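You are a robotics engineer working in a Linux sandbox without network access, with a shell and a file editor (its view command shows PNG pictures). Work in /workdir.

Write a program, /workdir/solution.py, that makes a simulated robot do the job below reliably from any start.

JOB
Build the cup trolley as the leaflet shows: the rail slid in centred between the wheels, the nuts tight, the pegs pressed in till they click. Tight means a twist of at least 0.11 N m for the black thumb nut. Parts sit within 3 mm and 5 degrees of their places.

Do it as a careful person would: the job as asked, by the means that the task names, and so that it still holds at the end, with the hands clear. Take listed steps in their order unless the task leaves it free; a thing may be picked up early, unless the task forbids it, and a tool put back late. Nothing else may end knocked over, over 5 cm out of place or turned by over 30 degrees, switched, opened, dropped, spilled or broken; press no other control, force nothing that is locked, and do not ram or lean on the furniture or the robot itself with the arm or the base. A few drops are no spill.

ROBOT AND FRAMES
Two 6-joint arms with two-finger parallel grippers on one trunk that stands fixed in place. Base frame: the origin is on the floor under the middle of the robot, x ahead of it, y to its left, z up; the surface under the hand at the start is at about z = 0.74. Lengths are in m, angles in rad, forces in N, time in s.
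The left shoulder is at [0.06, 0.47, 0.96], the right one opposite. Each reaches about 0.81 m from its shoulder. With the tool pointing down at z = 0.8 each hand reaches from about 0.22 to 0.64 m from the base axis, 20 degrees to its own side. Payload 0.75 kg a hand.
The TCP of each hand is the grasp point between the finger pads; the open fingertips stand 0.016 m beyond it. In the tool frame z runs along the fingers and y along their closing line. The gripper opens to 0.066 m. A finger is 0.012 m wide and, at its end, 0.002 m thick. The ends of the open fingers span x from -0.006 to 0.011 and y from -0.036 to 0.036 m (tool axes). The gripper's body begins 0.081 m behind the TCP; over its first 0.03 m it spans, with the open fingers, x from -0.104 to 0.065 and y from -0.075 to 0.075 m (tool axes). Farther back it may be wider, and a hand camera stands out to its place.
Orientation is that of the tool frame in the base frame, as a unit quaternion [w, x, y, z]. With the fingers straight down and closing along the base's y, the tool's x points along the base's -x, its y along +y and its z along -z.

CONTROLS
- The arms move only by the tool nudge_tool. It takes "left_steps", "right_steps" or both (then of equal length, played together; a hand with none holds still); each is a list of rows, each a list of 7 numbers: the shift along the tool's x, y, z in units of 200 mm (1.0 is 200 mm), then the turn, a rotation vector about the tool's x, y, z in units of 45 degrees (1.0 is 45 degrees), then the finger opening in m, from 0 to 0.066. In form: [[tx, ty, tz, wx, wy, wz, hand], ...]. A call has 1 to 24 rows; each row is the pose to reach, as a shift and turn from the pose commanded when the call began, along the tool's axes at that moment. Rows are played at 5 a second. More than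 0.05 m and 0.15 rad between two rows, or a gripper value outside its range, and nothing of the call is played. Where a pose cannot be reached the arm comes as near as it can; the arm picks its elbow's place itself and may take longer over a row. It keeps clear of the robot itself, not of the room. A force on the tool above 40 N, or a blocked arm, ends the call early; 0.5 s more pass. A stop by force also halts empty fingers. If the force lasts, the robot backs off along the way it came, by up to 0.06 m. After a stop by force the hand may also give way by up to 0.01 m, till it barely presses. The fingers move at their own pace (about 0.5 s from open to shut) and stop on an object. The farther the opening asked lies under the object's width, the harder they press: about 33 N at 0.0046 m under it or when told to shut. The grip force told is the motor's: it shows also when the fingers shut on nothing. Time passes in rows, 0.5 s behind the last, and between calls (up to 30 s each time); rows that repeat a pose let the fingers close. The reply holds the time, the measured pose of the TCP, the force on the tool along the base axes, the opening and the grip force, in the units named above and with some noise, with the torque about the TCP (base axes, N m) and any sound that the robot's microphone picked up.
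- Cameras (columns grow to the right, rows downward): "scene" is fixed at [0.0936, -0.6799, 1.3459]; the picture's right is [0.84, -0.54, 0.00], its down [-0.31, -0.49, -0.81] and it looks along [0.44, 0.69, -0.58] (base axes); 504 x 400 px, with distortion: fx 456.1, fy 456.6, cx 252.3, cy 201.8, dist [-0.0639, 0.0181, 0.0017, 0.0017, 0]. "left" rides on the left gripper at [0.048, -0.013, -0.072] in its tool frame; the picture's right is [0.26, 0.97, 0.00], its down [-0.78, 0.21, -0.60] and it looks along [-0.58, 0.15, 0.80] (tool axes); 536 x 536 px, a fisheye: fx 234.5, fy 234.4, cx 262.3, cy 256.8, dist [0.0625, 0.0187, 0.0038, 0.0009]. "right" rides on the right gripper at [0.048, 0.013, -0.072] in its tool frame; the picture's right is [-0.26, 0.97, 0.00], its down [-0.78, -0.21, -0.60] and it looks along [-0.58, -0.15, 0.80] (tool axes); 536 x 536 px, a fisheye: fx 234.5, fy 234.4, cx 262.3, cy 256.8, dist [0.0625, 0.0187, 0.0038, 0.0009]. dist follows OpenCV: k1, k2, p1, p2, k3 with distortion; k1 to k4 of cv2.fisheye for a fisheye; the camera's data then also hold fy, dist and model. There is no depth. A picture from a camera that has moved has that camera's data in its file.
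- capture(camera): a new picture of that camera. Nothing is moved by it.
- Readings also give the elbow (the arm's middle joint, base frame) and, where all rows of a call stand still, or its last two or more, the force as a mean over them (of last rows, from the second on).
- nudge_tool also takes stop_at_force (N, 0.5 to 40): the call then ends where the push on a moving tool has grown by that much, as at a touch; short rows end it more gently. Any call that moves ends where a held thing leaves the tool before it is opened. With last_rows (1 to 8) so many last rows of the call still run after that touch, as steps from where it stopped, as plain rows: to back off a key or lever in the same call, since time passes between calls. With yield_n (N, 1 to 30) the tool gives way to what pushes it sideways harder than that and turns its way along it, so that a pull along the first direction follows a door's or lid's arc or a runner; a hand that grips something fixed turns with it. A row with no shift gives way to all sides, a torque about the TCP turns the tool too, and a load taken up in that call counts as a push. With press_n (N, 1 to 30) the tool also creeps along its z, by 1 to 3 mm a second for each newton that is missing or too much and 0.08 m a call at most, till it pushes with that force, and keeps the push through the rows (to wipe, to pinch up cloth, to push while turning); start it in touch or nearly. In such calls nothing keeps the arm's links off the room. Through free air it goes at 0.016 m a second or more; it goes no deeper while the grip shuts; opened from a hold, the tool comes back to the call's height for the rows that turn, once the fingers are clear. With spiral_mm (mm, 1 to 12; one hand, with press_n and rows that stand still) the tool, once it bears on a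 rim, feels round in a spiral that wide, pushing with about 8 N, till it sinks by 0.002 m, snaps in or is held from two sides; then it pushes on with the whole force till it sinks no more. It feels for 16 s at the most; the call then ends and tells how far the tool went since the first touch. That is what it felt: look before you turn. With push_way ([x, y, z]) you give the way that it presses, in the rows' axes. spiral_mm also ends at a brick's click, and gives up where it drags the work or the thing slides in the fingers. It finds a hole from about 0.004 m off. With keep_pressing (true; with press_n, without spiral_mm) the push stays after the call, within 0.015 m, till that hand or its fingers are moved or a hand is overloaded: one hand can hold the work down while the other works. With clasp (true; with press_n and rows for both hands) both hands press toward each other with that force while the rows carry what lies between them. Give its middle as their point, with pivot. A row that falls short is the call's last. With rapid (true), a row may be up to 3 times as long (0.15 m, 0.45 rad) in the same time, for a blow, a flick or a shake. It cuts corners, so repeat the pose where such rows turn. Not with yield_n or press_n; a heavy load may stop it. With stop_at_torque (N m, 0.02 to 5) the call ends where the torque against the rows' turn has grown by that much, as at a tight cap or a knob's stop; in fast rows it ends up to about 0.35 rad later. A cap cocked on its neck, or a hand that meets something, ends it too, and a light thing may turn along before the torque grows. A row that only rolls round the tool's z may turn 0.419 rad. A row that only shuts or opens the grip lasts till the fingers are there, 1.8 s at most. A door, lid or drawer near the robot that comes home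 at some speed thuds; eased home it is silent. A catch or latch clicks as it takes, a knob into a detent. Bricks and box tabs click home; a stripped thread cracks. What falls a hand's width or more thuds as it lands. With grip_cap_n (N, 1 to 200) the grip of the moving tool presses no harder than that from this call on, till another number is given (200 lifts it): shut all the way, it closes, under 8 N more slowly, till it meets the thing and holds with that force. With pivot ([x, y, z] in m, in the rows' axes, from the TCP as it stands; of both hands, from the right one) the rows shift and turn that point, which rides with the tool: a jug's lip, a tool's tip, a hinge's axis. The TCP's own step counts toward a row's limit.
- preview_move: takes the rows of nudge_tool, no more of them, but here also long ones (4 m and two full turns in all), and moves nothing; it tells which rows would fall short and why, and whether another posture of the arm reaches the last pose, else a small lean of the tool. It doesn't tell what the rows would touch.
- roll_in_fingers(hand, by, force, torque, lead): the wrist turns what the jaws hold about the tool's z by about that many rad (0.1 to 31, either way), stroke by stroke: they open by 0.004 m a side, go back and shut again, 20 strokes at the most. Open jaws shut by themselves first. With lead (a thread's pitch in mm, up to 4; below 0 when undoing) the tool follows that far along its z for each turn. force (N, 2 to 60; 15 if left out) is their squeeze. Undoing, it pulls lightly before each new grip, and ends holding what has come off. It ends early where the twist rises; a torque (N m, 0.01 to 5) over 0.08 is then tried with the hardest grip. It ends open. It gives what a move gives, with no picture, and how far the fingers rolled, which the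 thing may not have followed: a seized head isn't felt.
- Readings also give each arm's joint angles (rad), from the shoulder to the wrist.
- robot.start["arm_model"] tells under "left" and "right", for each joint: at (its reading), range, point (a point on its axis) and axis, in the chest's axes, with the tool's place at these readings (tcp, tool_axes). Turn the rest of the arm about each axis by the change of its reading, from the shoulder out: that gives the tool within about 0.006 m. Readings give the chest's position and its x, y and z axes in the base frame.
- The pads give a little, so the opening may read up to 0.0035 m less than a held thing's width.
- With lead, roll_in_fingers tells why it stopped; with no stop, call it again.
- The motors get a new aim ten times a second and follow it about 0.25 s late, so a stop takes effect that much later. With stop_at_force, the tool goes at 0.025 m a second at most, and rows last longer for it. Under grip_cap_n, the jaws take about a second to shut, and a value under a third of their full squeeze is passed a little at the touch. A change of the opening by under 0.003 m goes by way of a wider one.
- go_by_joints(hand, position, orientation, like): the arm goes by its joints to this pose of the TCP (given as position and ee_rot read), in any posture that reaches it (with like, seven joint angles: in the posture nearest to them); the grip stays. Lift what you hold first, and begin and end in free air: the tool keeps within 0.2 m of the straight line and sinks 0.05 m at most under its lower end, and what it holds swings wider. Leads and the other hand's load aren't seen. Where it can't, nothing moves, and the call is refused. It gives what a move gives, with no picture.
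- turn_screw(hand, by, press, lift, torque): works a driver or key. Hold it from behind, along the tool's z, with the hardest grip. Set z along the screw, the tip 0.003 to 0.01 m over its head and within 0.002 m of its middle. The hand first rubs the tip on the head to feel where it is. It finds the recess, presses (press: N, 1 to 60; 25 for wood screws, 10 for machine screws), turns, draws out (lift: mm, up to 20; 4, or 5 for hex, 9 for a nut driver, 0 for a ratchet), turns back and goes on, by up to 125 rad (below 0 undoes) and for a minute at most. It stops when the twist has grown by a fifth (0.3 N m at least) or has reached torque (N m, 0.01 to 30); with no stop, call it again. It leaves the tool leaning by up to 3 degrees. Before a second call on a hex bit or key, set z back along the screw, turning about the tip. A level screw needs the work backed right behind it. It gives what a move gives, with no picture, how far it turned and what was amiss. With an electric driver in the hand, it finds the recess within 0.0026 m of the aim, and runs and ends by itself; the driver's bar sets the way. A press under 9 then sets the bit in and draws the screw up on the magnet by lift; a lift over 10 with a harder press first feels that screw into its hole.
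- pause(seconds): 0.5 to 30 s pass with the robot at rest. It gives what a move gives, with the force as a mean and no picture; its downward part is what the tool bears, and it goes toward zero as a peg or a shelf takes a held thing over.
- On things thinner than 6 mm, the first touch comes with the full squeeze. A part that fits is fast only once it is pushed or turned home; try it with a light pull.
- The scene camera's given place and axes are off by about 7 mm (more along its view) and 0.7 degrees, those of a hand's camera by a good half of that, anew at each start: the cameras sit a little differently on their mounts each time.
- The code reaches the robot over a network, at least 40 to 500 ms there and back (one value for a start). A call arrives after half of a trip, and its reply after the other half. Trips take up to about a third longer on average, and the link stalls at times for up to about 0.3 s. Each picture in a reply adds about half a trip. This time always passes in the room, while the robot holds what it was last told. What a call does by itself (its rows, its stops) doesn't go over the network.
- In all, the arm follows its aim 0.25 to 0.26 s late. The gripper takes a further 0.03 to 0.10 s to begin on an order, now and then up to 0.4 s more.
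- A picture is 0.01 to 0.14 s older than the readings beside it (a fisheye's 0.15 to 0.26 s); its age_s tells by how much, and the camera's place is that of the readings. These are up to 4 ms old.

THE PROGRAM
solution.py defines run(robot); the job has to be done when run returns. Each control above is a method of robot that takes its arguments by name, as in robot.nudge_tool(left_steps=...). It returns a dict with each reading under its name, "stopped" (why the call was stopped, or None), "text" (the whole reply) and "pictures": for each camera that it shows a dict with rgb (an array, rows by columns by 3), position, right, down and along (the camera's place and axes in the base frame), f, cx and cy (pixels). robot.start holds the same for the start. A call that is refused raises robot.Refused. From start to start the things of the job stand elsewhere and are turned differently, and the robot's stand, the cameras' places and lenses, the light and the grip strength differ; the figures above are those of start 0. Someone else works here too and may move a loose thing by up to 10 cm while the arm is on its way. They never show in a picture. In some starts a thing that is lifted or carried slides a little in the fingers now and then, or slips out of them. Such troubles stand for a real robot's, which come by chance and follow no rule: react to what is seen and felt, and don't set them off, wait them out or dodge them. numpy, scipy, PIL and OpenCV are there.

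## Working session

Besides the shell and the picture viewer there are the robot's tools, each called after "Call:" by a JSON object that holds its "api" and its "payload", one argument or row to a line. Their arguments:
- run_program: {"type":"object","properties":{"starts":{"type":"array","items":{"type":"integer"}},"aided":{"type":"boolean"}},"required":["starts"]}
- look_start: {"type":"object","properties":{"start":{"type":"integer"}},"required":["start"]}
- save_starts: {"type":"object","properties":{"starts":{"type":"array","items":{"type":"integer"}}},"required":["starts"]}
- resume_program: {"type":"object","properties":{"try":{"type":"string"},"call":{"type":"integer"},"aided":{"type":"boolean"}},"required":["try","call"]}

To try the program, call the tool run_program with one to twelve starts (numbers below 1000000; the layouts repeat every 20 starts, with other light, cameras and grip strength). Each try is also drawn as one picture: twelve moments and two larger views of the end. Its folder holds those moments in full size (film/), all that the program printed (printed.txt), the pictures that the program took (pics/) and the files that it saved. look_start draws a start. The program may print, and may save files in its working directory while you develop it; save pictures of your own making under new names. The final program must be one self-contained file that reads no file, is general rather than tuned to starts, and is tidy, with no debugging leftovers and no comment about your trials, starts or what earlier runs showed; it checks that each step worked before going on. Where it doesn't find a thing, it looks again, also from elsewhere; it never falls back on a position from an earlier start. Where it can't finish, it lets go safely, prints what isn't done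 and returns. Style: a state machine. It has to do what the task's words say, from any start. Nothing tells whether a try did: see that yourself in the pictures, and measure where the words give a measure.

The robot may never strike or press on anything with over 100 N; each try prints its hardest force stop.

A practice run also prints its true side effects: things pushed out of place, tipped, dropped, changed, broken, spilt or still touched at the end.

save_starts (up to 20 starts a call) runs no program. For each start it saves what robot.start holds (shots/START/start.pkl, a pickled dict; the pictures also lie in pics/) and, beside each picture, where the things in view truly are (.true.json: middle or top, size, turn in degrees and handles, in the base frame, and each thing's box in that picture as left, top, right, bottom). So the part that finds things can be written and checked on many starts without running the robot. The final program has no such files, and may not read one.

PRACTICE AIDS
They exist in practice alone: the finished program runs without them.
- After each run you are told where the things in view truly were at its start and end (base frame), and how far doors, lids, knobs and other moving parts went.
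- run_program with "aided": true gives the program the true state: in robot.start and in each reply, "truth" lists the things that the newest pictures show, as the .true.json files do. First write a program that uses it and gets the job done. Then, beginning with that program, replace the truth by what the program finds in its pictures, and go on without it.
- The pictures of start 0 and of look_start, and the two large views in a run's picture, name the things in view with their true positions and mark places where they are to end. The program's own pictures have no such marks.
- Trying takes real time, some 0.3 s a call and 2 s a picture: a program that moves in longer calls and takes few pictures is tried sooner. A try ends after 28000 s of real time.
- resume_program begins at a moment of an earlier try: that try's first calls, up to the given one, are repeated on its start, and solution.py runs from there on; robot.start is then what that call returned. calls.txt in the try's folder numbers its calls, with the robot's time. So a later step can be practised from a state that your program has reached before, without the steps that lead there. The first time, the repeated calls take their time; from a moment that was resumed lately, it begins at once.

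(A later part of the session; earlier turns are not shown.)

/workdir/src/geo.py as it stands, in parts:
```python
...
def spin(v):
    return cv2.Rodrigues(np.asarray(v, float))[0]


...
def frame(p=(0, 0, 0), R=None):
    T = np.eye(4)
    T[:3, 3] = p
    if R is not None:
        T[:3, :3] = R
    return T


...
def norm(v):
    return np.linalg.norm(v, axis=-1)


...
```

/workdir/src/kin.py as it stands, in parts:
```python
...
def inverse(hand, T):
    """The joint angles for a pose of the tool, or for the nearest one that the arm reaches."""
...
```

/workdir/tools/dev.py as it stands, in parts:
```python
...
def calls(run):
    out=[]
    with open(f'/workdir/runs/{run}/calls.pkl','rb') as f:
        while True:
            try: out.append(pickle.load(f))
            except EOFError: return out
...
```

Call:
{"api": "run_program", "payload": {
  "starts": [0,1,2,3,4,5,6,7,9,10,11,19],
  "aided": true
}}

```text
start 0: the program ran to its end; ended at 25 s after 19 calls; force stops 0; side effects: none; picture: runs/007_start0/film.png
truly, at the start (base frame, m): black axle plate middle [0.455, 0.02, 0.768], turned -63.0 degrees; aluminium spacer middle [0.573, -0.302, 0.744], turned 63.0 degrees; white rail wheel middle [0.477, -0.13, 0.748], turned -95.0 degrees; aluminium spacer middle [0.345, -0.047, 0.744], turned -141.0 degrees; white rail wheel middle [0.624, -0.092, 0.748], turned -89.0 degrees; aluminium spacer middle [0.31, -0.085, 0.744], turned -102.0 degrees; white rail wheel middle [0.592, -0.217, 0.748], turned -59.0 degrees; aluminium spacer middle [0.536, -0.094, 0.744], turned -109.0 degrees; white rail wheel middle [0.504, -0.19, 0.748], turned -113.0 degrees; slotted aluminium rail middle [0.328, -0.228, 0.75], turned -78.0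 degrees; blue trolley deck middle [0.58, 0.231, 0.752], turned -102.0 degrees; cork cup pad middle [0.581, 0.055, 0.748], turned 52.0 degrees; black thumb nut middle [0.435, 0.347, 0.747], turned -118.0 degrees; black thumb nut middle [0.441, 0.263, 0.747], turned 164.0 degrees; black thumb nut middle [0.474, 0.184, 0.747], turned -32.0 degrees; black thumb nut middle [0.354, 0.077, 0.747], turned -83.0 degrees
truly, at the end (base frame, m): black axle plate middle [0.455, 0.02, 0.768], turned -63.0 degrees; aluminium spacer middle [0.573, -0.302, 0.744], turned 63.0 degrees; white rail wheel middle [0.477, -0.13, 0.748], turned -95.0 degrees; aluminium spacer middle [0.345, -0.047, 0.744], turned -141.0 degrees; white rail wheel middle [0.624, -0.092, 0.748], turned -89.0 degrees; aluminium spacer middle [0.31, -0.085, 0.744], turned -102.0 degrees; white rail wheel middle [0.592, -0.217, 0.748], turned -59.0 degrees; aluminium spacer middle [0.536, -0.094, 0.744], turned -109.0 degrees; white rail wheel middle [0.504, -0.19, 0.748], turned -113.0 degrees; slotted aluminium rail middle [0.328, -0.228, 0.75], turned -78.0 degrees; blue trolley deck middle [0.58, 0.231, 0.752], turned -102.0 degrees; cork cup pad middle [0.581, 0.055, 0.748], turned 52.0 degrees; black thumb nut middle [0.435, 0.347, 0.747], turned -118.0 degrees; black thumb nut middle [0.441, 0.263, 0.747], turned 164.0 degrees; black thumb nut middle [0.354, 0.077, 0.747], turned -83.0 degrees; yellow cup peg middle [0.364, 0.257, 0.774], turned -70.0 degrees

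start 1: the program ran to its end; ended at 29 s after 19 calls; force stops 0; side effects: none; picture: runs/007_start1/film.png
truly, at the start (base frame, m): black axle plate middle [0.55, -0.051, 0.768], turned 23.0 degrees; aluminium spacer middle [0.593, -0.157, 0.744], turned 112.0 degrees; white rail wheel middle [0.515, -0.209, 0.748], turned -87.0 degrees; aluminium spacer middle [0.377, -0.039, 0.744], turned 55.0 degrees; white rail wheel middle [0.544, -0.261, 0.748], turned -90.0 degrees; aluminium spacer middle [0.482, -0.376, 0.744], turned 120.0 degrees; white rail wheel middle [0.596, -0.331, 0.748], turned 67.0 degrees; aluminium spacer middle [0.502, -0.155, 0.744], turned -37.0 degrees; white rail wheel middle [0.601, -0.215, 0.748], turned -77.0 degrees; slotted aluminium rail middle [0.378, -0.294, 0.75], turned -122.0 degrees; blue trolley deck middle [0.56, 0.205, 0.752], turned -101.0 degrees; cork cup pad middle [0.398, 0.036, 0.748], turned -115.0 degrees; black thumb nut middle [0.442, 0.206, 0.747], turned -103.0 degrees; black thumb nut middle [0.548, 0.058, 0.747], turned -70.0 degrees; black thumb nut middle [0.326, 0.059, 0.747], turned -54.0 degrees; black thumb nut middle [0.493, 0.088, 0.747], turned -76.0 degrees
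truly, at the end (base frame, m): black axle plate middle [0.55, -0.051, 0.768], turned 23.0 degrees; aluminium spacer middle [0.593, -0.157, 0.744], turned 112.0 degrees; white rail wheel middle [0.515, -0.209, 0.748], turned -87.0 degrees; aluminium spacer middle [0.377, -0.039, 0.744], turned 55.0 degrees; white rail wheel middle [0.544, -0.261, 0.748], turned -90.0 degrees; aluminium spacer middle [0.482, -0.376, 0.744], turned 120.0 degrees; white rail wheel middle [0.596, -0.331, 0.748], turned 67.0 degrees; aluminium spacer middle [0.502, -0.155, 0.744], turned -37.0 degrees; white rail wheel middle [0.601, -0.215, 0.748], turned -77.0 degrees; slotted aluminium rail middle [0.378, -0.294, 0.75], turned -122.0 degrees; blue trolley deck middle [0.56, 0.205, 0.752], turned -101.0 degrees; cork cup pad middle [0.398, 0.036, 0.748], turned -115.0 degrees; black thumb nut middle [0.442, 0.206, 0.747], turned -103.0 degrees; black thumb nut middle [0.548, 0.058, 0.747], turned -70.0 degrees; black thumb nut middle [0.326, 0.059, 0.747], turned -54.0 degrees; black thumb nut middle [0.493, 0.088, 0.747], turned -76.0 degrees

start 2: the program ran to its end; ended at 29 s after 19 calls; force stops 0; side effects: none; picture: runs/007_start2/film.png
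truly, at the start (base frame, m): black axle plate middle [0.512, -0.041, 0.768], turned -88.0 degrees; aluminium spacer middle [0.412, -0.061, 0.744], turned -152.0 degrees; white rail wheel middle [0.608, -0.068, 0.748], turned -85.0 degrees; aluminium spacer middle [0.519, -0.298, 0.744], turned 60.0 degrees; white rail wheel middle [0.623, -0.129, 0.748], turned -69.0 degrees; aluminium spacer middle [0.386, -0.1, 0.744], turned -79.0 degrees; white rail wheel middle [0.535, -0.229, 0.748], turned -57.0 degrees; aluminium spacer middle [0.662, -0.301, 0.744], turned 94.0 degrees; white rail wheel middle [0.61, -0.224, 0.748], turned -67.0 degrees; slotted aluminium rail middle [0.365, -0.273, 0.75], turned -60.0 degrees; blue trolley deck middle [0.564, 0.225, 0.752], turned 64.0 degrees; cork cup pad middle [0.364, 0.303, 0.748], turned -83.0 degrees; black thumb nut middle [0.432, 0.249, 0.747], turned -102.0 degrees; black thumb nut middle [0.375, 0.096, 0.747], turned -66.0 degrees; black thumb nut middle [0.449, 0.163, 0.747], turned -71.0 degrees; black thumb nut middle [0.452, 0.07, 0.747], turned -70.0 degrees
truly, at the end (base frame, m): black axle plate middle [0.512, -0.041, 0.768], turned -88.0 degrees; aluminium spacer middle [0.412, -0.061, 0.744], turned -152.0 degrees; white rail wheel middle [0.608, -0.068, 0.748], turned -85.0 degrees; aluminium spacer middle [0.519, -0.298, 0.744], turned 60.0 degrees; white rail wheel middle [0.623, -0.129, 0.748], turned -69.0 degrees; aluminium spacer middle [0.386, -0.1, 0.744], turned -79.0 degrees; white rail wheel middle [0.535, -0.229, 0.748], turned -57.0 degrees; aluminium spacer middle [0.662, -0.301, 0.744], turned 94.0 degrees; white rail wheel middle [0.61, -0.224, 0.748], turned -67.0 degrees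; slotted aluminium rail middle [0.365, -0.273, 0.75], turned -60.0 degrees; blue trolley deck middle [0.564, 0.225, 0.752], turned 64.0 degrees; cork cup pad middle [0.364, 0.303, 0.748], turned -83.0 degrees; black thumb nut middle [0.432, 0.249, 0.747], turned -102.0 degrees; black thumb nut middle [0.375, 0.096, 0.747], turned -66.0 degrees; black thumb nut middle [0.449, 0.163, 0.747], turned -71.0 degrees; black thumb nut middle [0.452, 0.07, 0.747], turned -70.0 degrees

start 3: the program ran to its end; ended at 30 s after 19 calls; force stops 0; side effects: none; picture: runs/007_start3/film.png
truly, at the start (base frame, m): black axle plate middle [0.494, 0.004, 0.768], turned -86.0 degrees; aluminium spacer middle [0.453, -0.111, 0.744], turned 146.0 degrees; white rail wheel middle [0.46, -0.163, 0.748], turned -81.0 degrees; aluminium spacer middle [0.378, -0.321, 0.744], turned -46.0 degrees; white rail wheel middle [0.479, -0.235, 0.748], turned -84.0 degrees; aluminium spacer middle [0.343, -0.227, 0.744], turned 129.0 degrees; white rail wheel middle [0.449, -0.324, 0.748], turned -118.0 degrees; aluminium spacer middle [0.362, 0.028, 0.744], turned -19.0 degrees; white rail wheel middle [0.543, -0.227, 0.748], turned -125.0 degrees; slotted aluminium rail middle [0.389, -0.15, 0.75], turned -93.0 degrees; blue trolley deck middle [0.517, 0.272, 0.752], turned 164.0 degrees; cork cup pad middle [0.267, -0.142, 0.748], turned 49.0 degrees; black thumb nut middle [0.404, 0.236, 0.747], turned -77.0 degrees; black thumb nut middle [0.291, 0.096, 0.747], turned -125.0 degrees; black thumb nut middle [0.299, 0.149, 0.747], turned -129.0 degrees; black thumb nut middle [0.434, 0.118, 0.747], turned -33.0 degrees
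truly, at the end (base frame, m): black axle plate middle [0.494, 0.004, 0.768], turned -86.0 degrees; aluminium spacer middle [0.453, -0.111, 0.744], turned 146.0 degrees; white rail wheel middle [0.46, -0.163, 0.748], turned -81.0 degrees; aluminium spacer middle [0.378, -0.321, 0.744], turned -46.0 degrees; white rail wheel middle [0.479, -0.235, 0.748], turned -84.0 degrees; aluminium spacer middle [0.343, -0.227, 0.744], turned 129.0 degrees; white rail wheel middle [0.449, -0.324, 0.748], turned -118.0 degrees; aluminium spacer middle [0.362, 0.028, 0.744], turned -19.0 degrees; white rail wheel middle [0.543, -0.227, 0.748], turned -125.0 degrees; slotted aluminium rail middle [0.389, -0.15, 0.75], turned -93.0 degrees; blue trolley deck middle [0.517, 0.272, 0.752], turned 164.0 degrees; cork cup pad middle [0.267, -0.142, 0.748], turned 49.0 degrees; black thumb nut middle [0.404, 0.236, 0.747], turned -77.0 degrees; black thumb nut middle [0.291, 0.096, 0.747], turned -125.0 degrees; black thumb nut middle [0.299, 0.149, 0.747], turned -129.0 degrees; black thumb nut middle [0.434, 0.118, 0.747], turned -33.0 degrees

start 4: the program ran to its end; ended at 26 s after 19 calls; force stops 0; side effects: none; picture: runs/007_start4/film.png
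truly, at the start (base frame, m): black axle plate middle [0.531, -0.06, 0.768], turned -173.0 degrees; aluminium spacer middle [0.469, -0.407, 0.744], turned -45.0 degrees; white rail wheel middle [0.488, -0.21, 0.748], turned -118.0 degrees; aluminium spacer middle [0.431, -0.209, 0.744], turned 119.0 degrees; white rail wheel middle [0.566, -0.162, 0.748], turned -89.0 degrees; aluminium spacer middle [0.634, -0.404, 0.744], turned 176.0 degrees; white rail wheel middle [0.556, -0.322, 0.748], turned -66.0 degrees; aluminium spacer middle [0.622, -0.242, 0.744], turned 137.0 degrees; white rail wheel middle [0.623, -0.172, 0.748], turned -112.0 degrees; slotted aluminium rail middle [0.332, -0.289, 0.75], turned -119.0 degrees; blue trolley deck middle [0.557, 0.162, 0.752], turned 83.0 degrees; cork cup pad middle [0.303, -0.025, 0.748], turned -113.0 degrees; black thumb nut middle [0.402, 0.178, 0.747], turned -71.0 degrees; black thumb nut middle [0.391, 0.076, 0.747], turned -73.0 degrees; black thumb nut middle [0.44, 0.105, 0.747], turned -101.0 degrees; black thumb nut middle [0.474, 0.04, 0.747], turned -168.0 degrees
truly, at the end (base frame, m): black axle plate middle [0.531, -0.06, 0.768], turned -173.0 degrees; aluminium spacer middle [0.469, -0.407, 0.744], turned -45.0 degrees; white rail wheel middle [0.488, -0.21, 0.748], turned -118.0 degrees; aluminium spacer middle [0.431, -0.209, 0.744], turned 119.0 degrees; white rail wheel middle [0.566, -0.162, 0.748], turned -89.0 degrees; aluminium spacer middle [0.634, -0.404, 0.744], turned 176.0 degrees; white rail wheel middle [0.556, -0.322, 0.748], turned -66.0 degrees; aluminium spacer middle [0.622, -0.242, 0.744], turned 137.0 degrees; white rail wheel middle [0.623, -0.172, 0.748], turned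 -112.0 degrees; slotted aluminium rail middle [0.332, -0.289, 0.75], turned -119.0 degrees; blue trolley deck middle [0.557, 0.162, 0.752], turned 83.0 degrees; cork cup pad middle [0.303, -0.025, 0.748], turned -113.0 degrees; black thumb nut middle [0.402, 0.178, 0.747], turned -71.0 degrees; black thumb nut middle [0.391, 0.076, 0.747], turned -73.0 degrees; black thumb nut middle [0.44, 0.105, 0.747], turned -101.0 degrees; black thumb nut middle [0.474, 0.04, 0.747], turned -168.0 degrees

start 5: the program ran to its end; ended at 26 s after 19 calls; force stops 0; side effects: none; picture: runs/007_start5/film.png
truly, at the start (base frame, m): black axle plate middle [0.501, -0.038, 0.768], turned -48.0 degrees; aluminium spacer middle [0.343, -0.065, 0.744], turned 129.0 degrees; white rail wheel middle [0.493, -0.17, 0.748], turned -98.0 degrees; aluminium spacer middle [0.398, -0.217, 0.744], turned 9.0 degrees; white rail wheel middle [0.412, -0.272, 0.748], turned -146.0 degrees; aluminium spacer middle [0.371, 0.046, 0.744], turned 126.0 degrees; white rail wheel middle [0.566, -0.31, 0.748], turned -53.0 degrees; aluminium spacer middle [0.268, -0.076, 0.744], turned 115.0 degrees; white rail wheel middle [0.552, -0.22, 0.748], turned -83.0 degrees; slotted aluminium rail middle [0.313, -0.252, 0.75], turned -80.0 degrees; blue trolley deck middle [0.533, 0.235, 0.752], turned -106.0 degrees; cork cup pad middle [0.275, 0.215, 0.748], turned -168.0 degrees; black thumb nut middle [0.407, 0.294, 0.747], turned -125.0 degrees; black thumb nut middle [0.409, 0.225, 0.747], turned -89.0 degrees; black thumb nut middle [0.298, 0.025, 0.747], turned -89.0 degrees; black thumb nut middle [0.435, 0.11, 0.747], turned -122.0 degrees
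truly, at the end (base frame, m): black axle plate middle [0.501, -0.038, 0.768], turned -48.0 degrees; aluminium spacer middle [0.343, -0.065, 0.744], turned 129.0 degrees; white rail wheel middle [0.493, -0.17, 0.748], turned -98.0 degrees; aluminium spacer middle [0.371, 0.046, 0.744], turned 126.0 degrees; white rail wheel middle [0.566, -0.31, 0.748], turned -53.0 degrees; aluminium spacer middle [0.268, -0.076, 0.744], turned 115.0 degrees; white rail wheel middle [0.552, -0.22, 0.748], turned -83.0 degrees; slotted aluminium rail middle [0.313, -0.252, 0.75], turned -80.0 degrees; blue trolley deck middle [0.533, 0.235, 0.752], turned -106.0 degrees; cork cup pad middle [0.275, 0.215, 0.748], turned -168.0 degrees; black thumb nut middle [0.407, 0.294, 0.747], turned -125.0 degrees; black thumb nut middle [0.409, 0.225, 0.747], turned -89.0 degrees; black thumb nut middle [0.298, 0.025, 0.747], turned -89.0 degrees; black thumb nut middle [0.435, 0.11, 0.747], turned -122.0 degrees; yellow cup peg middle [0.279, 0.14, 0.774], turned -83.0 degrees; yellow cup peg middle [0.283, 0.108, 0.774], turned -83.0 degrees

start 6: the program ran to its end; ended at 235 s after 164 calls; force stops 0; side effects: none; picture: runs/007_start6/film.png
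truly, at the start (base frame, m): black axle plate middle [0.516, -0.093, 0.768], turned -102.0 degrees; aluminium spacer middle [0.399, -0.165, 0.744], turned -112.0 degrees; white rail wheel middle [0.517, -0.214, 0.748], turned -79.0 degrees; aluminium spacer middle [0.401, -0.122, 0.744], turned -112.0 degrees; white rail wheel middle [0.511, -0.272, 0.748], turned -82.0 degrees; aluminium spacer middle [0.355, -0.158, 0.744], turned 94.0 degrees; white rail wheel middle [0.493, -0.364, 0.748], turned -60.0 degrees; aluminium spacer middle [0.312, -0.108, 0.744], turned 59.0 degrees; white rail wheel middle [0.62, -0.216, 0.748], turned -79.0 degrees; slotted aluminium rail middle [0.376, -0.324, 0.75], turned -98.0 degrees; blue trolley deck middle [0.563, 0.164, 0.752], turned -80.0 degrees; cork cup pad middle [0.403, -0.05, 0.748], turned 27.0 degrees; black thumb nut middle [0.419, 0.175, 0.747], turned -82.0 degrees; black thumb nut middle [0.396, 0.12, 0.747], turned 137.0 degrees; black thumb nut middle [0.414, 0.074, 0.747], turned -76.0 degrees; black thumb nut middle [0.459, 0.093, 0.747], turned 114.0 degrees
truly, at the end (base frame, m): black axle plate middle [0.516, -0.093, 0.768], turned -102.0 degrees; aluminium spacer middle [0.399, -0.165, 0.744], turned -112.0 degrees; white rail wheel middle [0.517, -0.214, 0.748], turned -79.0 degrees; aluminium spacer middle [0.401, -0.122, 0.744], turned -112.0 degrees; white rail wheel middle [0.511, -0.272, 0.748], turned -82.0 degrees; aluminium spacer middle [0.355, -0.158, 0.744], turned 94.0 degrees; white rail wheel middle [0.493, -0.364, 0.748], turned -60.0 degrees; aluminium spacer middle [0.312, -0.108, 0.744], turned 59.0 degrees; white rail wheel middle [0.62, -0.216, 0.748], turned -79.0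 degrees; slotted aluminium rail middle [0.376, -0.324, 0.75], turned -98.0 degrees; blue trolley deck middle [0.563, 0.164, 0.752], turned -80.0 degrees; cork cup pad middle [0.403, -0.05, 0.748], turned 27.0 degrees; black thumb nut middle [0.419, 0.175, 0.747], turned -82.0 degrees; black thumb nut middle [0.396, 0.12, 0.747], turned 137.0 degrees; black thumb nut middle [0.414, 0.074, 0.747], turned -76.0 degrees; black thumb nut middle [0.459, 0.093, 0.747], turned 114.0 degrees
left (0.3, 0.32, 0.88, 0) swing [ 7.  27.5 14.6  3.3  9.1  5.6] sd [2.7 4.1 3.8 1.3 3.5 4.2] creep [ 0.4  2.4 -5.  -0.   2.6  0.5]
    [ 1.9 -0.2 -0.3] [-0.4 -0.3  0.1] [-1.4  2.   0.2] down [ 1.5 -2.6  3.1]
    [-1.6  0.4 -2.6] [ 0.4 -0.5  0.8] [-0.3  0.2  1.1] down [ 1.4 -1.1 -0.5]
left (0.4, 0.2, 0.87, 10) swing [ 5.6 39.  20.4  1.  11.4  6.6] sd [1.8 4.4 3.1 2.7 2.5 2.2] creep [ 0.5  1.9 -3.4 -0.1  1.5  0.6]
    [ 1.9 -0.4 -2.4] [-0.3 -0.  -0.4] [-1.1 -0.2  0. ] down [ 2.1 -0.   3.9]
    [-1.5  2.9 -5.5] [ 0.2 -0.2  1. ] [ 0.8 -0.4  2.5] down [ 2.  -1.2  1. ]
left (0.38, 0.02, 0.87, 0) swing [ 5.7 47.8 17.4  5.9  7.9 12.1] sd [ 1.2  5.9 11.7  0.7  6.7  1.4] creep [ 0.8  2.6 -5.8 -0.   3.3 -1.8]
    [ 0.4  0.3 -2.2] [-0.2  1.2  2.5] [ 0.6 -0.8  1.1] down [-0.4  0.1 -0.1]
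    [-2.3  0.6 -3.7] [ 2.1 -1.2  2.1] [-1.   0.7  0.4] down [-0.1 -2.2  3.5]
left (0.42, -0.05, 0.87, 30) swing [ 6.8 46.6 16.7  4.9  8.6  6.4] sd [1.7 3.6 5.8 1.9 5.1 2.5] creep [ 1.   2.4 -6.2 -0.8  3.8  1.6]
    [-0.4 -1.2 -4.3] [0.4 0.4 0.3] [-1.8  0.8  0.5] down [ 1.  -1.5  6.4]
    [-0.9  1.6 -8.6] [ 2.  -1.2  3.8] [-3.   1.1 -1.5] down [ 1.7 -1.2  6.5]
right (0.3, 0.32, 0.88, 0) swing [ 4.9 31.8 15.7  2.4  7.5  6.9] sd [1.8 5.5 4.6 1.1 2.1 3. ] creep [ 0.9 -0.  -1.7 -0.7 -0.2  1.4]
    [ 1.7 -1.4 -0.9] [-2.2  1.3  0.1] [ 0.  -1.9  0.5] down [0.  2.2 2. ]
    [-2.3 -0.7 -3.9] [ 0.3 -0.4  1. ] [1.7 1.3 2.2] down [1.2 0.5 1.2]
right (0.4, 0.2, 0.87, 10) swing [ 5.3 39.2 17.9  5.6 12.6  5.9] sd [1.2 3.1 3.6 1.7 4.7 5. ] creep [ 1.1  1.5 -4.5 -0.3  2.9  1.3]
    [ 0.5  0.1 -0.8] [-2.1 -0.7  0.3] [0.7 0.3 1.1] down [1.8 0.7 2.3]
    [-2.1 -0.2 -6.2] [ 0.6 -0.7  0.2] [0.5 2.  2.2] down [ 2.8 -0.9  4.8]
right (0.38, 0.02, 0.87, 0) swing [ 4.3 43.6 13.4  8.9  9.2 10.6] sd [1.5 5.9 9.7 1.8 6.  1.8] creep [ 0.4  2.7 -5.1  0.   2.4  0.5]
    [ 2.8 -0.8 -1.2] [-1.6  0.8  1. ] [ 0.8 -0.7  1.3] down [1.7 0.6 6.5]
    [-0.3 -2.  -1.4] [-0.   1.8 -0.9] [ 1.5 -1.2  1.2] down [0.1 2.9 3.2]
right (0.42, -0.05, 0.87, 30) swing [ 3.4 46.5 15.9  5.1  6.2  7.2] sd [2.1 7.2 9.9 2.3 4.3 4.1] creep [ 1.   0.9 -1.6 -1.8 -1.5  1. ]
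    [ 5.5 -0.1  2.9] [-3.6  0.9 -5.2] [-0.7 -1.9 -3. ] down [-0.5  3.6  8.4]
    [ 0.6 -4.4 -8.5] [-2.   0.8  0.6] [ 0.9 -0.7  1.6] down [0.2 3.6 5.2]

start 7: the program ran to its end; ended at 27 s after 19 calls; force stops 0; side effects: none; picture: runs/007_start7/film.png
truly, at the start (base frame, m): black axle plate middle [0.478, 0.052, 0.768], turned 171.0 degrees; aluminium spacer middle [0.359, 0.08, 0.744], turned 58.0 degrees; white rail wheel middle [0.491, -0.073, 0.748], turned -54.0 degrees; aluminium spacer middle [0.598, -0.069, 0.744], turned -24.0 degrees; white rail wheel middle [0.537, -0.178, 0.748], turned -90.0 degrees; aluminium spacer middle [0.357, 0.0, 0.744], turned -33.0 degrees; white rail wheel middle [0.584, -0.277, 0.748], turned 75.0 degrees; aluminium spacer middle [0.345, -0.054, 0.744], turned -158.0 degrees; white rail wheel middle [0.609, -0.201, 0.748], turned -142.0 degrees; slotted aluminium rail middle [0.397, -0.195, 0.75], turned 100.0 degrees; blue trolley deck middle [0.568, 0.234, 0.752], turned 98.0 degrees; cork cup pad middle [0.316, 0.29, 0.748], turned 163.0 degrees; black thumb nut middle [0.437, 0.341, 0.747], turned -123.0 degrees; black thumb nut middle [0.382, 0.281, 0.747], turned -51.0 degrees; black thumb nut middle [0.438, 0.191, 0.747], turned -122.0 degrees; black thumb nut middle [0.419, 0.142, 0.747], turned -110.0 degrees
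truly, at the end (base frame, m): black axle plate middle [0.478, 0.052, 0.768], turned 171.0 degrees; aluminium spacer middle [0.359, 0.08, 0.744], turned 58.0 degrees; white rail wheel middle [0.491, -0.073, 0.748], turned -54.0 degrees; aluminium spacer middle [0.598, -0.069, 0.744], turned -24.0 degrees; white rail wheel middle [0.537, -0.178, 0.748], turned -90.0 degrees; aluminium spacer middle [0.357, 0.0, 0.744], turned -33.0 degrees; white rail wheel middle [0.584, -0.277, 0.748], turned 75.0 degrees; aluminium spacer middle [0.345, -0.054, 0.744], turned -158.0 degrees; white rail wheel middle [0.609, -0.201, 0.748], turned -142.0 degrees; slotted aluminium rail middle [0.397, -0.195, 0.75], turned 100.0 degrees; blue trolley deck middle [0.568, 0.234, 0.752], turned 98.0 degrees; cork cup pad middle [0.316, 0.29, 0.748], turned 163.0 degrees; black thumb nut middle [0.437, 0.341, 0.747], turned -123.0 degrees; black thumb nut middle [0.382, 0.281, 0.747], turned -51.0 degrees; black thumb nut middle [0.438, 0.191, 0.747], turned -122.0 degrees; black thumb nut middle [0.419, 0.142, 0.747], turned -110.0 degrees

start 9: the program ran to its end; ended at 26 s after 19 calls; force stops 0; side effects: none; picture: runs/007_start9/film.png
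truly, at the start (base frame, m): black axle plate middle [0.443, -0.059, 0.768], turned 171.0 degrees; aluminium spacer middle [0.416, -0.321, 0.744], turned 73.0 degrees; white rail wheel middle [0.383, -0.221, 0.748], turned -68.0 degrees; aluminium spacer middle [0.275, -0.112, 0.744], turned 45.0 degrees; white rail wheel middle [0.452, -0.148, 0.748], turned -87.0 degrees; aluminium spacer middle [0.408, -0.367, 0.744], turned -99.0 degrees; white rail wheel middle [0.454, -0.213, 0.748], turned -62.0 degrees; aluminium spacer middle [0.564, -0.294, 0.744], turned -67.0 degrees; white rail wheel middle [0.585, -0.199, 0.748], turned -94.0 degrees; slotted aluminium rail middle [0.288, -0.26, 0.75], turned -88.0 degrees; blue trolley deck middle [0.523, 0.141, 0.752], turned -90.0 degrees; cork cup pad middle [0.258, -0.017, 0.748], turned -119.0 degrees; black thumb nut middle [0.395, 0.297, 0.747], turned -99.0 degrees; black thumb nut middle [0.284, 0.081, 0.747], turned -73.0 degrees; black thumb nut middle [0.328, 0.038, 0.747], turned -77.0 degrees; black thumb nut middle [0.328, 0.109, 0.747], turned -141.0 degrees
truly, at the end (base frame, m): black axle plate middle [0.443, -0.059, 0.768], turned 171.0 degrees; aluminium spacer middle [0.416, -0.321, 0.744], turned 73.0 degrees; white rail wheel middle [0.383, -0.221, 0.748], turned -68.0 degrees; aluminium spacer middle [0.275, -0.112, 0.744], turned 45.0 degrees; white rail wheel middle [0.452, -0.148, 0.748], turned -87.0 degrees; aluminium spacer middle [0.408, -0.367, 0.744], turned -99.0 degrees; white rail wheel middle [0.454, -0.213, 0.748], turned -62.0 degrees; aluminium spacer middle [0.564, -0.294, 0.744], turned -67.0 degrees; white rail wheel middle [0.585, -0.199, 0.748], turned -94.0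 degrees; slotted aluminium rail middle [0.288, -0.26, 0.75], turned -88.0 degrees; blue trolley deck middle [0.523, 0.141, 0.752], turned -90.0 degrees; cork cup pad middle [0.258, -0.017, 0.748], turned -119.0 degrees; black thumb nut middle [0.395, 0.297, 0.747], turned -99.0 degrees; black thumb nut middle [0.284, 0.081, 0.747], turned -73.0 degrees; black thumb nut middle [0.328, 0.038, 0.747], turned -77.0 degrees; black thumb nut middle [0.328, 0.109, 0.747], turned -141.0 degrees

start 10: the program ran to its end; ended at 33 s after 19 calls; force stops 0; side effects: none; picture: runs/007_start10/film.png
truly, at the start (base frame, m): black axle plate middle [0.523, -0.121, 0.768], turned -120.0 degrees; aluminium spacer middle [0.369, 0.047, 0.744], turned 145.0 degrees; white rail wheel middle [0.383, -0.171, 0.748], turned -86.0 degrees; aluminium spacer middle [0.424, -0.338, 0.744], turned -172.0 degrees; white rail wheel middle [0.453, -0.277, 0.748], turned -85.0 degrees; aluminium spacer middle [0.562, -0.377, 0.744], turned 106.0 degrees; white rail wheel middle [0.458, -0.395, 0.748], turned -73.0 degrees; aluminium spacer middle [0.466, -0.449, 0.744], turned -104.0 degrees; white rail wheel middle [0.556, -0.293, 0.748], turned -57.0 degrees; slotted aluminium rail middle [0.309, -0.371, 0.75], turned -113.0 degrees; blue trolley deck middle [0.519, 0.1, 0.752], turned -87.0 degrees; cork cup pad middle [0.286, -0.202, 0.748], turned -103.0 degrees; black thumb nut middle [0.353, 0.112, 0.747], turned -120.0 degrees; black thumb nut middle [0.418, 0.12, 0.747], turned -74.0 degrees; black thumb nut middle [0.361, -0.057, 0.747], turned 173.0 degrees; black thumb nut middle [0.391, -0.11, 0.747], turned -74.0 degrees
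truly, at the end (base frame, m): black axle plate middle [0.523, -0.121, 0.768], turned -120.0 degrees; aluminium spacer middle [0.369, 0.047, 0.744], turned 145.0 degrees; white rail wheel middle [0.383, -0.171, 0.748], turned -86.0 degrees; aluminium spacer middle [0.424, -0.338, 0.744], turned -172.0 degrees; white rail wheel middle [0.453, -0.277, 0.748], turned -85.0 degrees; aluminium spacer middle [0.562, -0.377, 0.744], turned 106.0 degrees; white rail wheel middle [0.458, -0.395, 0.748], turned -73.0 degrees; aluminium spacer middle [0.466, -0.449, 0.744], turned -104.0 degrees; white rail wheel middle [0.556, -0.293, 0.748], turned -57.0 degrees; slotted aluminium rail middle [0.309, -0.371, 0.75], turned -113.0 degrees; blue trolley deck middle [0.519, 0.1, 0.752], turned -87.0 degrees; cork cup pad middle [0.286, -0.202, 0.748], turned -103.0 degrees; black thumb nut middle [0.353, 0.112, 0.747], turned -120.0 degrees; black thumb nut middle [0.418, 0.12, 0.747], turned -74.0 degrees; black thumb nut middle [0.361, -0.057, 0.747], turned 173.0 degrees; black thumb nut middle [0.391, -0.11, 0.747], turned -74.0 degrees

start 11: the program ran to its end; ended at 28 s after 19 calls; force stops 0; side effects: none; picture: runs/007_start11/film.png
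truly, at the start (base frame, m): black axle plate middle [0.429, 0.026, 0.768], turned -173.0 degrees; aluminium spacer middle [0.317, 0.101, 0.744], turned -87.0 degrees; white rail wheel middle [0.5, -0.123, 0.748], turned -78.0 degrees; aluminium spacer middle [0.372, -0.208, 0.744], turned -110.0 degrees; white rail wheel middle [0.436, -0.209, 0.748], turned -79.0 degrees; aluminium spacer middle [0.547, -0.041, 0.744], turned -177.0 degrees; white rail wheel middle [0.506, -0.299, 0.748], turned -128.0 degrees; aluminium spacer middle [0.566, -0.086, 0.744], turned 41.0 degrees; white rail wheel middle [0.559, -0.22, 0.748], turned -108.0 degrees; slotted aluminium rail middle [0.306, -0.216, 0.75], turned -94.0 degrees; blue trolley deck middle [0.539, 0.26, 0.752], turned -93.0 degrees; cork cup pad middle [0.402, -0.122, 0.748], turned -86.0 degrees; black thumb nut middle [0.443, 0.334, 0.747], turned -134.0 degrees; black thumb nut middle [0.529, 0.127, 0.747], turned -124.0 degrees; black thumb nut middle [0.359, 0.115, 0.747], turned 55.0 degrees; black thumb nut middle [0.428, 0.148, 0.747], turned -31.0 degrees
truly, at the end (base frame, m): black axle plate middle [0.429, 0.026, 0.768], turned -173.0 degrees; aluminium spacer middle [0.317, 0.101, 0.744], turned -87.0 degrees; white rail wheel middle [0.5, -0.123, 0.748], turned -78.0 degrees; aluminium spacer middle [0.372, -0.208, 0.744], turned -110.0 degrees; white rail wheel middle [0.436, -0.209, 0.748], turned -79.0 degrees; aluminium spacer middle [0.547, -0.041, 0.744], turned -177.0 degrees; white rail wheel middle [0.506, -0.299, 0.748], turned -128.0 degrees; aluminium spacer middle [0.566, -0.086, 0.744], turned 41.0 degrees; white rail wheel middle [0.559, -0.22, 0.748], turned -108.0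 degrees; slotted aluminium rail middle [0.306, -0.216, 0.75], turned -94.0 degrees; blue trolley deck middle [0.539, 0.26, 0.752], turned -93.0 degrees; cork cup pad middle [0.402, -0.122, 0.748], turned -86.0 degrees; black thumb nut middle [0.443, 0.334, 0.747], turned -134.0 degrees; black thumb nut middle [0.529, 0.127, 0.747], turned -124.0 degrees; black thumb nut middle [0.359, 0.115, 0.747], turned 55.0 degrees; black thumb nut middle [0.428, 0.148, 0.747], turned -31.0 degrees

start 19: the program ran to its end; ended at 240 s after 165 calls; force stops 0; side effects: none; picture: runs/007_start19/film.png
truly, at the start (base frame, m): black axle plate middle [0.514, -0.02, 0.768], turned -131.0 degrees; aluminium spacer middle [0.383, -0.004, 0.744], turned 16.0 degrees; white rail wheel middle [0.45, -0.165, 0.748], turned -74.0 degrees; aluminium spacer middle [0.237, 0.028, 0.744], turned 14.0 degrees; white rail wheel middle [0.407, -0.228, 0.748], turned 104.0 degrees; aluminium spacer middle [0.348, -0.097, 0.744], turned -56.0 degrees; white rail wheel middle [0.544, -0.265, 0.748], turned -61.0 degrees; aluminium spacer middle [0.578, -0.161, 0.744], turned 91.0 degrees; white rail wheel middle [0.52, -0.177, 0.748], turned -83.0 degrees; slotted aluminium rail middle [0.303, -0.223, 0.75], turned 89.0 degrees; blue trolley deck middle [0.504, 0.198, 0.752], turned 93.0 degrees; cork cup pad middle [0.269, -0.057, 0.748], turned 149.0 degrees; black thumb nut middle [0.286, 0.124, 0.747], turned -72.0 degrees; black thumb nut middle [0.353, 0.106, 0.747], turned -52.0 degrees; black thumb nut middle [0.286, 0.08, 0.747], turned -123.0 degrees; black thumb nut middle [0.338, -0.033, 0.747], turned -68.0 degrees
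truly, at the end (base frame, m): black axle plate middle [0.514, -0.02, 0.768], turned -131.0 degrees; aluminium spacer middle [0.383, -0.004, 0.744], turned 16.0 degrees; white rail wheel middle [0.45, -0.165, 0.748], turned -74.0 degrees; aluminium spacer middle [0.237, 0.028, 0.744], turned 14.0 degrees; white rail wheel middle [0.407, -0.228, 0.748], turned 104.0 degrees; aluminium spacer middle [0.348, -0.097, 0.744], turned -56.0 degrees; white rail wheel middle [0.544, -0.265, 0.748], turned -61.0 degrees; aluminium spacer middle [0.578, -0.161, 0.744], turned 91.0 degrees; white rail wheel middle [0.52, -0.177, 0.748], turned -83.0 degrees; slotted aluminium rail middle [0.303, -0.223, 0.75], turned 89.0 degrees; blue trolley deck middle [0.504, 0.198, 0.752], turned 93.0 degrees; cork cup pad middle [0.269, -0.057, 0.748], turned 149.0 degrees; black thumb nut middle [0.286, 0.124, 0.747], turned -72.0 degrees; black thumb nut middle [0.353, 0.106, 0.747], turned -52.0 degrees; black thumb nut middle [0.286, 0.08, 0.747], turned -123.0 degrees; black thumb nut middle [0.338, -0.033, 0.747], turned -68.0 degrees
left (0.3, 0.32, 0.88, 0) swing [ 5.2 25.4 15.4  3.1  6.7  5.6] sd [3.7 1.4 1.9 2.7 3.7 4.9] creep [ 0.1  0.9 -3.8  0.6  0.9 -0.2]
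    [ 0.8 -1.8  0.5] [0.8 1.6 0.1] [-0.5  0.6  0.1] down [ 1.3 -1.7 -0.8]
    [-0.6  0.7 -1.6] [ 0.4 -1.1  1.2] [-0.4  1.2  0.2] down [ 0.2 -1.2  1. ]
left (0.4, 0.2, 0.87, 10) swing [ 1.2 33.7 15.5  5.6  8.6  3. ] sd [1.7 1.6 6.2 4.1 6.6 2.5] creep [ 0.9  0.7 -3.3  0.6  0.7  0.6]
    [-0.1 -2.9  1.7] [ 0.2 -0.8  0. ] [-1.9  1.8 -0.5] down [ 2.9 -0.9  1.5]
    [-2.2  0.2 -2.5] [ 2.2 -1.1  1.4] [-0.4  0.7  1.5] down [1.4 0.1 1.4]
left (0.38, 0.02, 0.87, 0) swing [ 5.8 39.5 11.   3.6  2.2  6.6] sd [0.6 2.5 4.7 2.3 5.8 2. ] creep [ 0.6  2.  -3.1  0.   1.   0.6]
    [ 0.  -2.7  0.9] [ 0.8  2.  -0.4] [-1.3 -0.9 -0.6] down [ 2.2 -1.   1.2]
    [-0.8  0.9 -3.4] [-0.4 -0.6 -0.1] [ 1.1 -0.4  3. ] down [ 1.9 -1.9  4.1]
left (0.42, -0.05, 0.87, 30) swing [ 4.9 44.3 22.3  7.4 12.5 10.9] sd [0.8 2.9 6.6 1.5 5.  1.5] creep [ 0.6  1.4 -2.9 -1.7 -1.2  1.6]
    [-1.3 -2.3 -0.1] [ 1.7  1.8 -0.3] [-2.1  0.7 -0.1] down [ 0.8 -0.9  0.6]
    [0.5 0.3 0.2] [-0.7  0.6 -0.5] [-0.2  0.3 -0.3] down [ 3.  -1.5  4.1]
right (0.3, 0.32, 0.88, 0) swing [ 4.  32.8 20.7 10.6 10.4  0.3] sd [2.1 3.1 2.9 3.1 2.8 4.5] creep [-0.  -0.1 -2.1  1.6 -0.3 -1. ]
    [1.4 0.4 0.8] [-2.1 -0.9 -0.3] [ 0.5  0.2 -0.8] down [0.6 1.7 2.1]
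    [-1.4 -1.1 -2.4] [1.  0.7 0. ] [1.8 1.1 2.3] down [-0.6  1.   1.1]
right (0.4, 0.2, 0.87, 10) swing [ 4.3 34.6 14.7  4.3  2.1  4.1] sd [1.4 2.2 3.7 2.1 2.2 1.4] creep [ 0.6  0.9 -3.2 -1.1  0.4  1.2]
    [ 1.5  1.1 -1. ] [-0.6 -0.1 -0.3] [-0.8 -0.9 -0.5] down [0.4 3.3 2.5]
    [-2.2 -2.8 -2. ] [0.9 0.2 0. ] [-0.6  0.4  1.4] down [1.4 1.5 1.6]
right (0.38, 0.02, 0.87, 0) swing [ 3.7 47.5 22.9  6.3 13.6 10.4] sd [0.8 2.3 5.4 1.9 4.2 1. ] creep [ 0.5  1.9 -3.9  0.   2.  -0.4]
    [ 3.5 -1.  -0.1] [-2.1 -0.2 -0.4] [-0.2 -0.9 -0. ] down [1.3 2.4 1.6]
    [-2.1 -1.8 -3.8] [ 1.1 -0.9  1.1] [0.7 2.3 0.8] down [ 0.7 -0.4  1.5]
right (0.42, -0.05, 0.87, 30) swing [ 2.1 44.  18.8 12.2  8.   3.9] sd [ 1.3  3.1  9.8  2.5 10.3  3.1] creep [ 0.8  1.4 -3.7 -0.6  2.2  1.2]
    [ 1.8 -1.   0.2] [-1.6  0.2 -1.3] [-1.1 -1.6 -1.9] down [1.2 3.3 7.2]
    [-1.6 -3.3 -7. ] [-1.5  1.8  0.8] [ 1.2 -1.4  2.6] down [0.7 4.3 2.7]
```

```bash
cd /workdir && cat > tools/fr4.py <<'E'
import sys; sys.path.insert(0,'/workdir/tools')
from du import *
from dev import calls
from motion import *
np.set_printoptions(precision=1)
def pose(r,h):
    w,x,y,z=r[h+'_ee_rot']; return frame(r[h+'_position'],Rotation.from_quat([x,y,z,w]).as_matrix())
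def track(run,h):
    L=calls(run); C=pose(L[0][2],h); out=[]
    for i,(n,kw,r) in enumerate(L[1:],1):
        if n=='nudge_tool' and h+'_steps' in kw:
            row=np.array(kw[h+'_steps'][-1]); C=C@frame(row[:3]*0.2,spin(row[3:6]*45*DEG))
        elif n!='pause': continue
        out.append((i,n,C,pose(r,h),len(kw.get(h+'_steps',[])),r))
    return out
if __name__=='__main__':
    h='left'; o=track('007_start19',h)
    for a,b in zip(o[22:62],o[23:62]):
        c0,c,q0,q=(inverse(h,T) for T in (a[2],b[2],a[3],b[3]))
        if norm(c-c0)+norm(q-q0)>1e-3: print(b[0],b[1][:3],b[4],'dc',(c-c0)*1e3,'dq',(q-q0)*1e3,'lag',(q-c)*1e3,b[5][h+'_wrist_force'])
E
python3 tools/fr4.py
```

```text
38 nud 8 dc [-118.1  325.3 -488.1    6.9   -6.6    4.5] dq [-113.4  329.7 -474.4    3.7   -9.3    6.3] lag [ 1.7 -9.   6.8 -4.6 -0.9  1. ] [-7.4, 6.3, -0.1]
39 nud 3 dc [  7.  -37.6  -5.9   0.4 -13.8  -9.8] dq [ 2.6 -3.1 -8.8  2.  -4.7 -4.3] lag [-2.7 25.4  3.9 -2.9  8.3  6.4] [-0.7, 0.4, -5.4]
40 nud 3 dc [-6.8 -2.4 12.5 -8.3 10.8  0.1] dq [-1.2 -7.   3.7 -5.7 -0.5 -4. ] lag [ 2.9 20.8 -4.9 -0.3 -3.1  2.3] [7.1, -5.9, -2.4]
41 nud 3 dc [  0.1  36.3 -11.   11.6   1.3   4.8] dq [-0.3  5.   0.6 10.4  1.6 -1. ] lag [  2.5 -10.5   6.7  -1.6  -2.8  -3.5] [-5.4, 5.1, 1.4]
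42 nud 3 dc [ 29.9  45.1 -29.9  30.7  29.9  29.5] dq [ 26.4  41.3 -22.1  29.5  23.5  30.6] lag [ -1.  -14.3  14.5  -2.7  -9.1  -2.4] [-7.3, 4.9, -0.5]
43 nud 3 dc [-59.8 -90.1  59.9 -61.5 -59.8 -58.9] dq [-56.5 -56.   38.3 -54.6 -44.9 -55.2] lag [ 2.3 19.9 -7.1  4.1  5.8  1.2] [7.8, -5.7, -1.3]
44 nud 3 dc [ 59.8  90.1 -59.9  61.5  59.8  58.9] dq [ 58.   59.  -46.7  47.5  52.8  61.2] lag [  0.5 -11.3   6.1  -9.8  -1.2   3.5] [-6.2, 4.4, -0.2]
45 nud 3 dc [-59.8 -90.1  59.9 -61.5 -59.8 -58.9] dq [-59.5 -55.6  53.6 -57.1 -61.5 -56.5] lag [ 0.8 23.2 -0.2 -5.4 -2.9  5.9] [7.7, -6.6, -1.0]
46 nud 3 dc [ 59.8  90.1 -59.9  61.5  59.8  58.9] dq [ 61.1  54.6 -39.4  58.2  46.3  55.2] lag [  2.2 -12.3  20.4  -8.8 -16.4   2.3] [-7.8, 5.6, 0.1]
47 pau 0 dc [0. 0. 0. 0. 0. 0.] dq [ 0.9  0.7 -3.3  0.6  0.7  0.6] lag [  3.1 -11.6  17.   -8.2 -15.7   2.9] [-6.2, 4.8, 0.4]
48 nud 3 dc [-34.9 -83.8  35.9 -39.2 -27.6 -35.3] dq [-36.4 -52.3  19.7 -26.1 -13.9 -39.9] lag [ 1.6 19.9  0.8  4.9 -2.  -1.7] [7.9, -5.7, -2.0]
49 nud 3 dc [12.7 -0.   7.1 -4.5 -3.8 14.5] dq [ 5.5 -0.2  7.1 -3.8 -7.4  7.1] lag [-5.6 19.6  0.8  5.7 -5.7 -9.1] [7.3, -7.0, -1.0]
50 nud 3 dc [ 1.6  0.  -0.  -1.  13.6  2.6] dq [ 3.5 -0.5  0.7 -5.3 15.5  6.8] lag [-3.7 19.1  1.5  1.3 -3.8 -4.9] [3.1, -3.2, -3.3]
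51 nud 5 dc [ -7.3  68.3  21.3  12.2 -80.2  -9.1] dq [  0.   38.7  13.2   5.8 -71.4   0.9] lag [  3.7 -10.4  -6.6  -5.1   5.    5.1] [1.6, -1.4, 3.9]
52 nud 3 dc [ -1.3 -63.  -37.9  -9.8  76.2  -4.2] dq [ -2.8 -27.9 -23.6  -5.5  66.7  -8.3] lag [ 2.2 24.6  7.7 -0.7 -4.5  1. ] [-1.3, 1.1, -5.3]
53 nud 3 dc [  7.   -3.3  -3.9  11.7 -10.9   9. ] dq [ 1.7 -3.3 -7.9  6.5 -5.9  6.7] lag [-3.1 24.6  3.8 -6.   0.5 -1.3] [1.3, -0.8, -3.9]
54 nud 3 dc [  0.   -0.1  14.1 -10.8  15.   -7.7] dq [ 0.  -1.  -1.1 -1.4 18.5 -3.5] lag [ -3.1  23.7 -11.4   3.4   4.    2.8] [7.5, -7.1, -2.1]
55 nud 6 dc [  0.   69.4  26.   -1.4 -81.8   5.7] dq [  1.7  33.3  29.5  -0.5 -80.   -1.9] lag [ -1.5 -12.3  -7.9   4.3   5.9  -4.8] [0.9, -1.3, 3.8]
56 nud 9 dc [-289.2  463.6 -902.6   -6.9  622.4    1.7] dq [-289.   466.4 -880.6   -3.5  612.8    0.8] lag [-1.3 -9.6 14.1  7.7 -3.7 -5.7] [-9.0, 13.5, -0.9]
57 nud 3 dc [  9.7   2.1 -21.6  11.    5.2  -0.1] dq [  6.8   1.4 -23.    8.4   5.6   3.4] lag [ -4.2 -10.3  12.6   5.1  -3.3  -2.2] [-9.9, 13.2, -1.7]
58 nud 3 dc [ -8.3   0.6  11.4 -13.5   0.1  -4.7] dq [ -2.7   1.6   1.2 -12.8  -0.2   1.4] lag [ 1.4 -9.3  2.4  5.9 -3.5  3.9] [-0.1, 1.1, 1.4]
59 nud 3 dc [  0.1 -41.2   0.5  15.4  -0.3  -4.6] dq [ -3.5  -1.1   1.   16.3   3.9 -15.4] lag [-2.1 30.8  2.8  6.8  0.6 -6.9] [-2.3, 2.8, -4.5]
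60 nud 3 dc [ 29.5  45.9 -31.3  30.7  30.4  29.5] dq [ 29.3   6.3 -24.2  26.5  28.   36.9] lag [-2.3 -8.9  9.9  2.6 -1.7  0.4] [-10.2, 13.6, -1.6]
61 nud 4 dc [-59.  -91.8  62.5 -61.4 -60.7 -59. ] dq [-54.3 -48.4  43.3 -54.8 -49.8 -56.8] lag [ 2.3 34.6 -9.3  9.3  9.2  2.7] [10.5, -13.7, -0.7]
62 nud 4 dc [ 59.   91.8 -62.5  61.4  60.7  59. ] dq [ 55.1  51.5 -50.5  58.3  55.8  52.6] lag [-1.6 -5.8  2.6  6.2  4.3 -3.7] [-9.3, 11.9, -2.3]
63 nud 4 dc [-59.  -91.8  62.5 -61.4 -60.7 -59. ] dq [-53.9 -54.1  55.9 -59.  -65.7 -51.2] lag [ 3.5 31.9 -3.9  8.7 -0.8  4.1] [10.6, -15.4, 0.6]
64 nud 4 dc [ 59.   91.8 -62.5  61.4  60.7  59. ] dq [ 53.3  47.8 -46.4  53.6  59.8  53.1] lag [ -2.1 -12.1  12.2   0.8  -1.6  -1.8] [-6.9, 8.0, -0.3]
65 pau 0 dc [0. 0. 0. 0. 0. 0.] dq [ 0.6  2.  -3.1  0.   1.   0.6] lag [ -1.5 -10.1   9.1   0.8  -0.6  -1.1] [-5.5, 6.1, 0.6]
66 nud 3 dc [-35.7 -47.8  44.4 -42.  -50.7 -32.8] dq [-32.9  -4.9  25.9 -34.5 -42.1 -27.4] lag [ 1.3 32.8 -9.3  8.4  8.   4.4] [10.5, -15.0, -1.6]
67 nud 3 dc [ 8.1 -2.8  8.5  8.9 11.5 -0.9] dq [ 3.2 -4.4 12.7  8.   2.6 -2.8] lag [-3.5 31.2 -5.1  7.5 -0.9  2.5] [8.2, -11.2, -2.2]
68 nud 3 dc [ -6.7  41.7 -14.5 -15.4 -11.    6.9] dq [ -1.6   3.7  -6.2 -12.7   0.5   0.8] lag [ 1.5 -6.8  3.2 10.1 10.6 -3.6] [-8.4, 12.4, -0.3]
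69 nud 5 dc [  6.   18.5  41.7  13.5 -51.9   0.8] dq [  3.7  21.3  22.1   3.7 -50.4   5.8] lag [ -0.7  -4.1 -16.5   0.3  12.    1.4] [0.6, -2.4, 3.0]
70 nud 3 dc [  4.  -55.8 -46.5   2.1  67.7   1.6] dq [  2.5 -10.2 -35.    4.4  58.7   1.6] lag [-2.2 41.5 -4.9  2.7  3.   1.4] [-1.5, 0.6, -4.9]
71 nud 3 dc [  1.2  -5.2  -1.9 -10.6 -11.    0.1] dq [ 0.6 -4.6 -2.6 -4.5 -1.8 -1.3] lag [-2.8 42.1 -5.6  8.8 12.2  0. ] [0.4, -1.1, -4.2]
72 nud 3 dc [ 0.   0.   0.   9.8 10.9  1.4] dq [ 1.8 -2.7 -5.5  1.9  4.6  1.4] lag [ -1.1  39.5 -11.1   0.9   5.9   0.1] [5.8, -9.1, -2.7]
73 nud 6 dc [ -5.1  60.4  39.6  -0.2 -63.7   0.2] dq [ -1.4  12.6  40.7   2.9 -67.6  -0.3] lag [  2.6  -8.3 -10.    4.    2.   -0.4] [2.4, -3.4, 2.8]
74 nud 8 dc [ -15.1 -106.9  161.1   -7.  -598.2   -7.3] dq [ -14.   -62.9  160.5   -7.  -590.2   -5.5] lag [  3.8  35.7 -10.6   4.1  10.    1.4] [10.2, -13.7, -1.3]
75 nud 3 dc [-1.1 -5.8  3.3 12.  -9.7  8. ] dq [ -2.9  -5.7   7.9  21.8 -13.5  -0.5] lag [ 2.1 35.9 -6.  13.8  6.1 -7.2] [7.4, -10.7, -1.8]
76 nud 3 dc [  7.4   0.  -14.5 -25.5  13.9   3.4] dq [  4.9   0.3  -6.1 -32.2  11.9   8.5] lag [-0.4 36.1  2.4  7.1  4.2 -2.1] [0.7, -1.4, -3.9]
```

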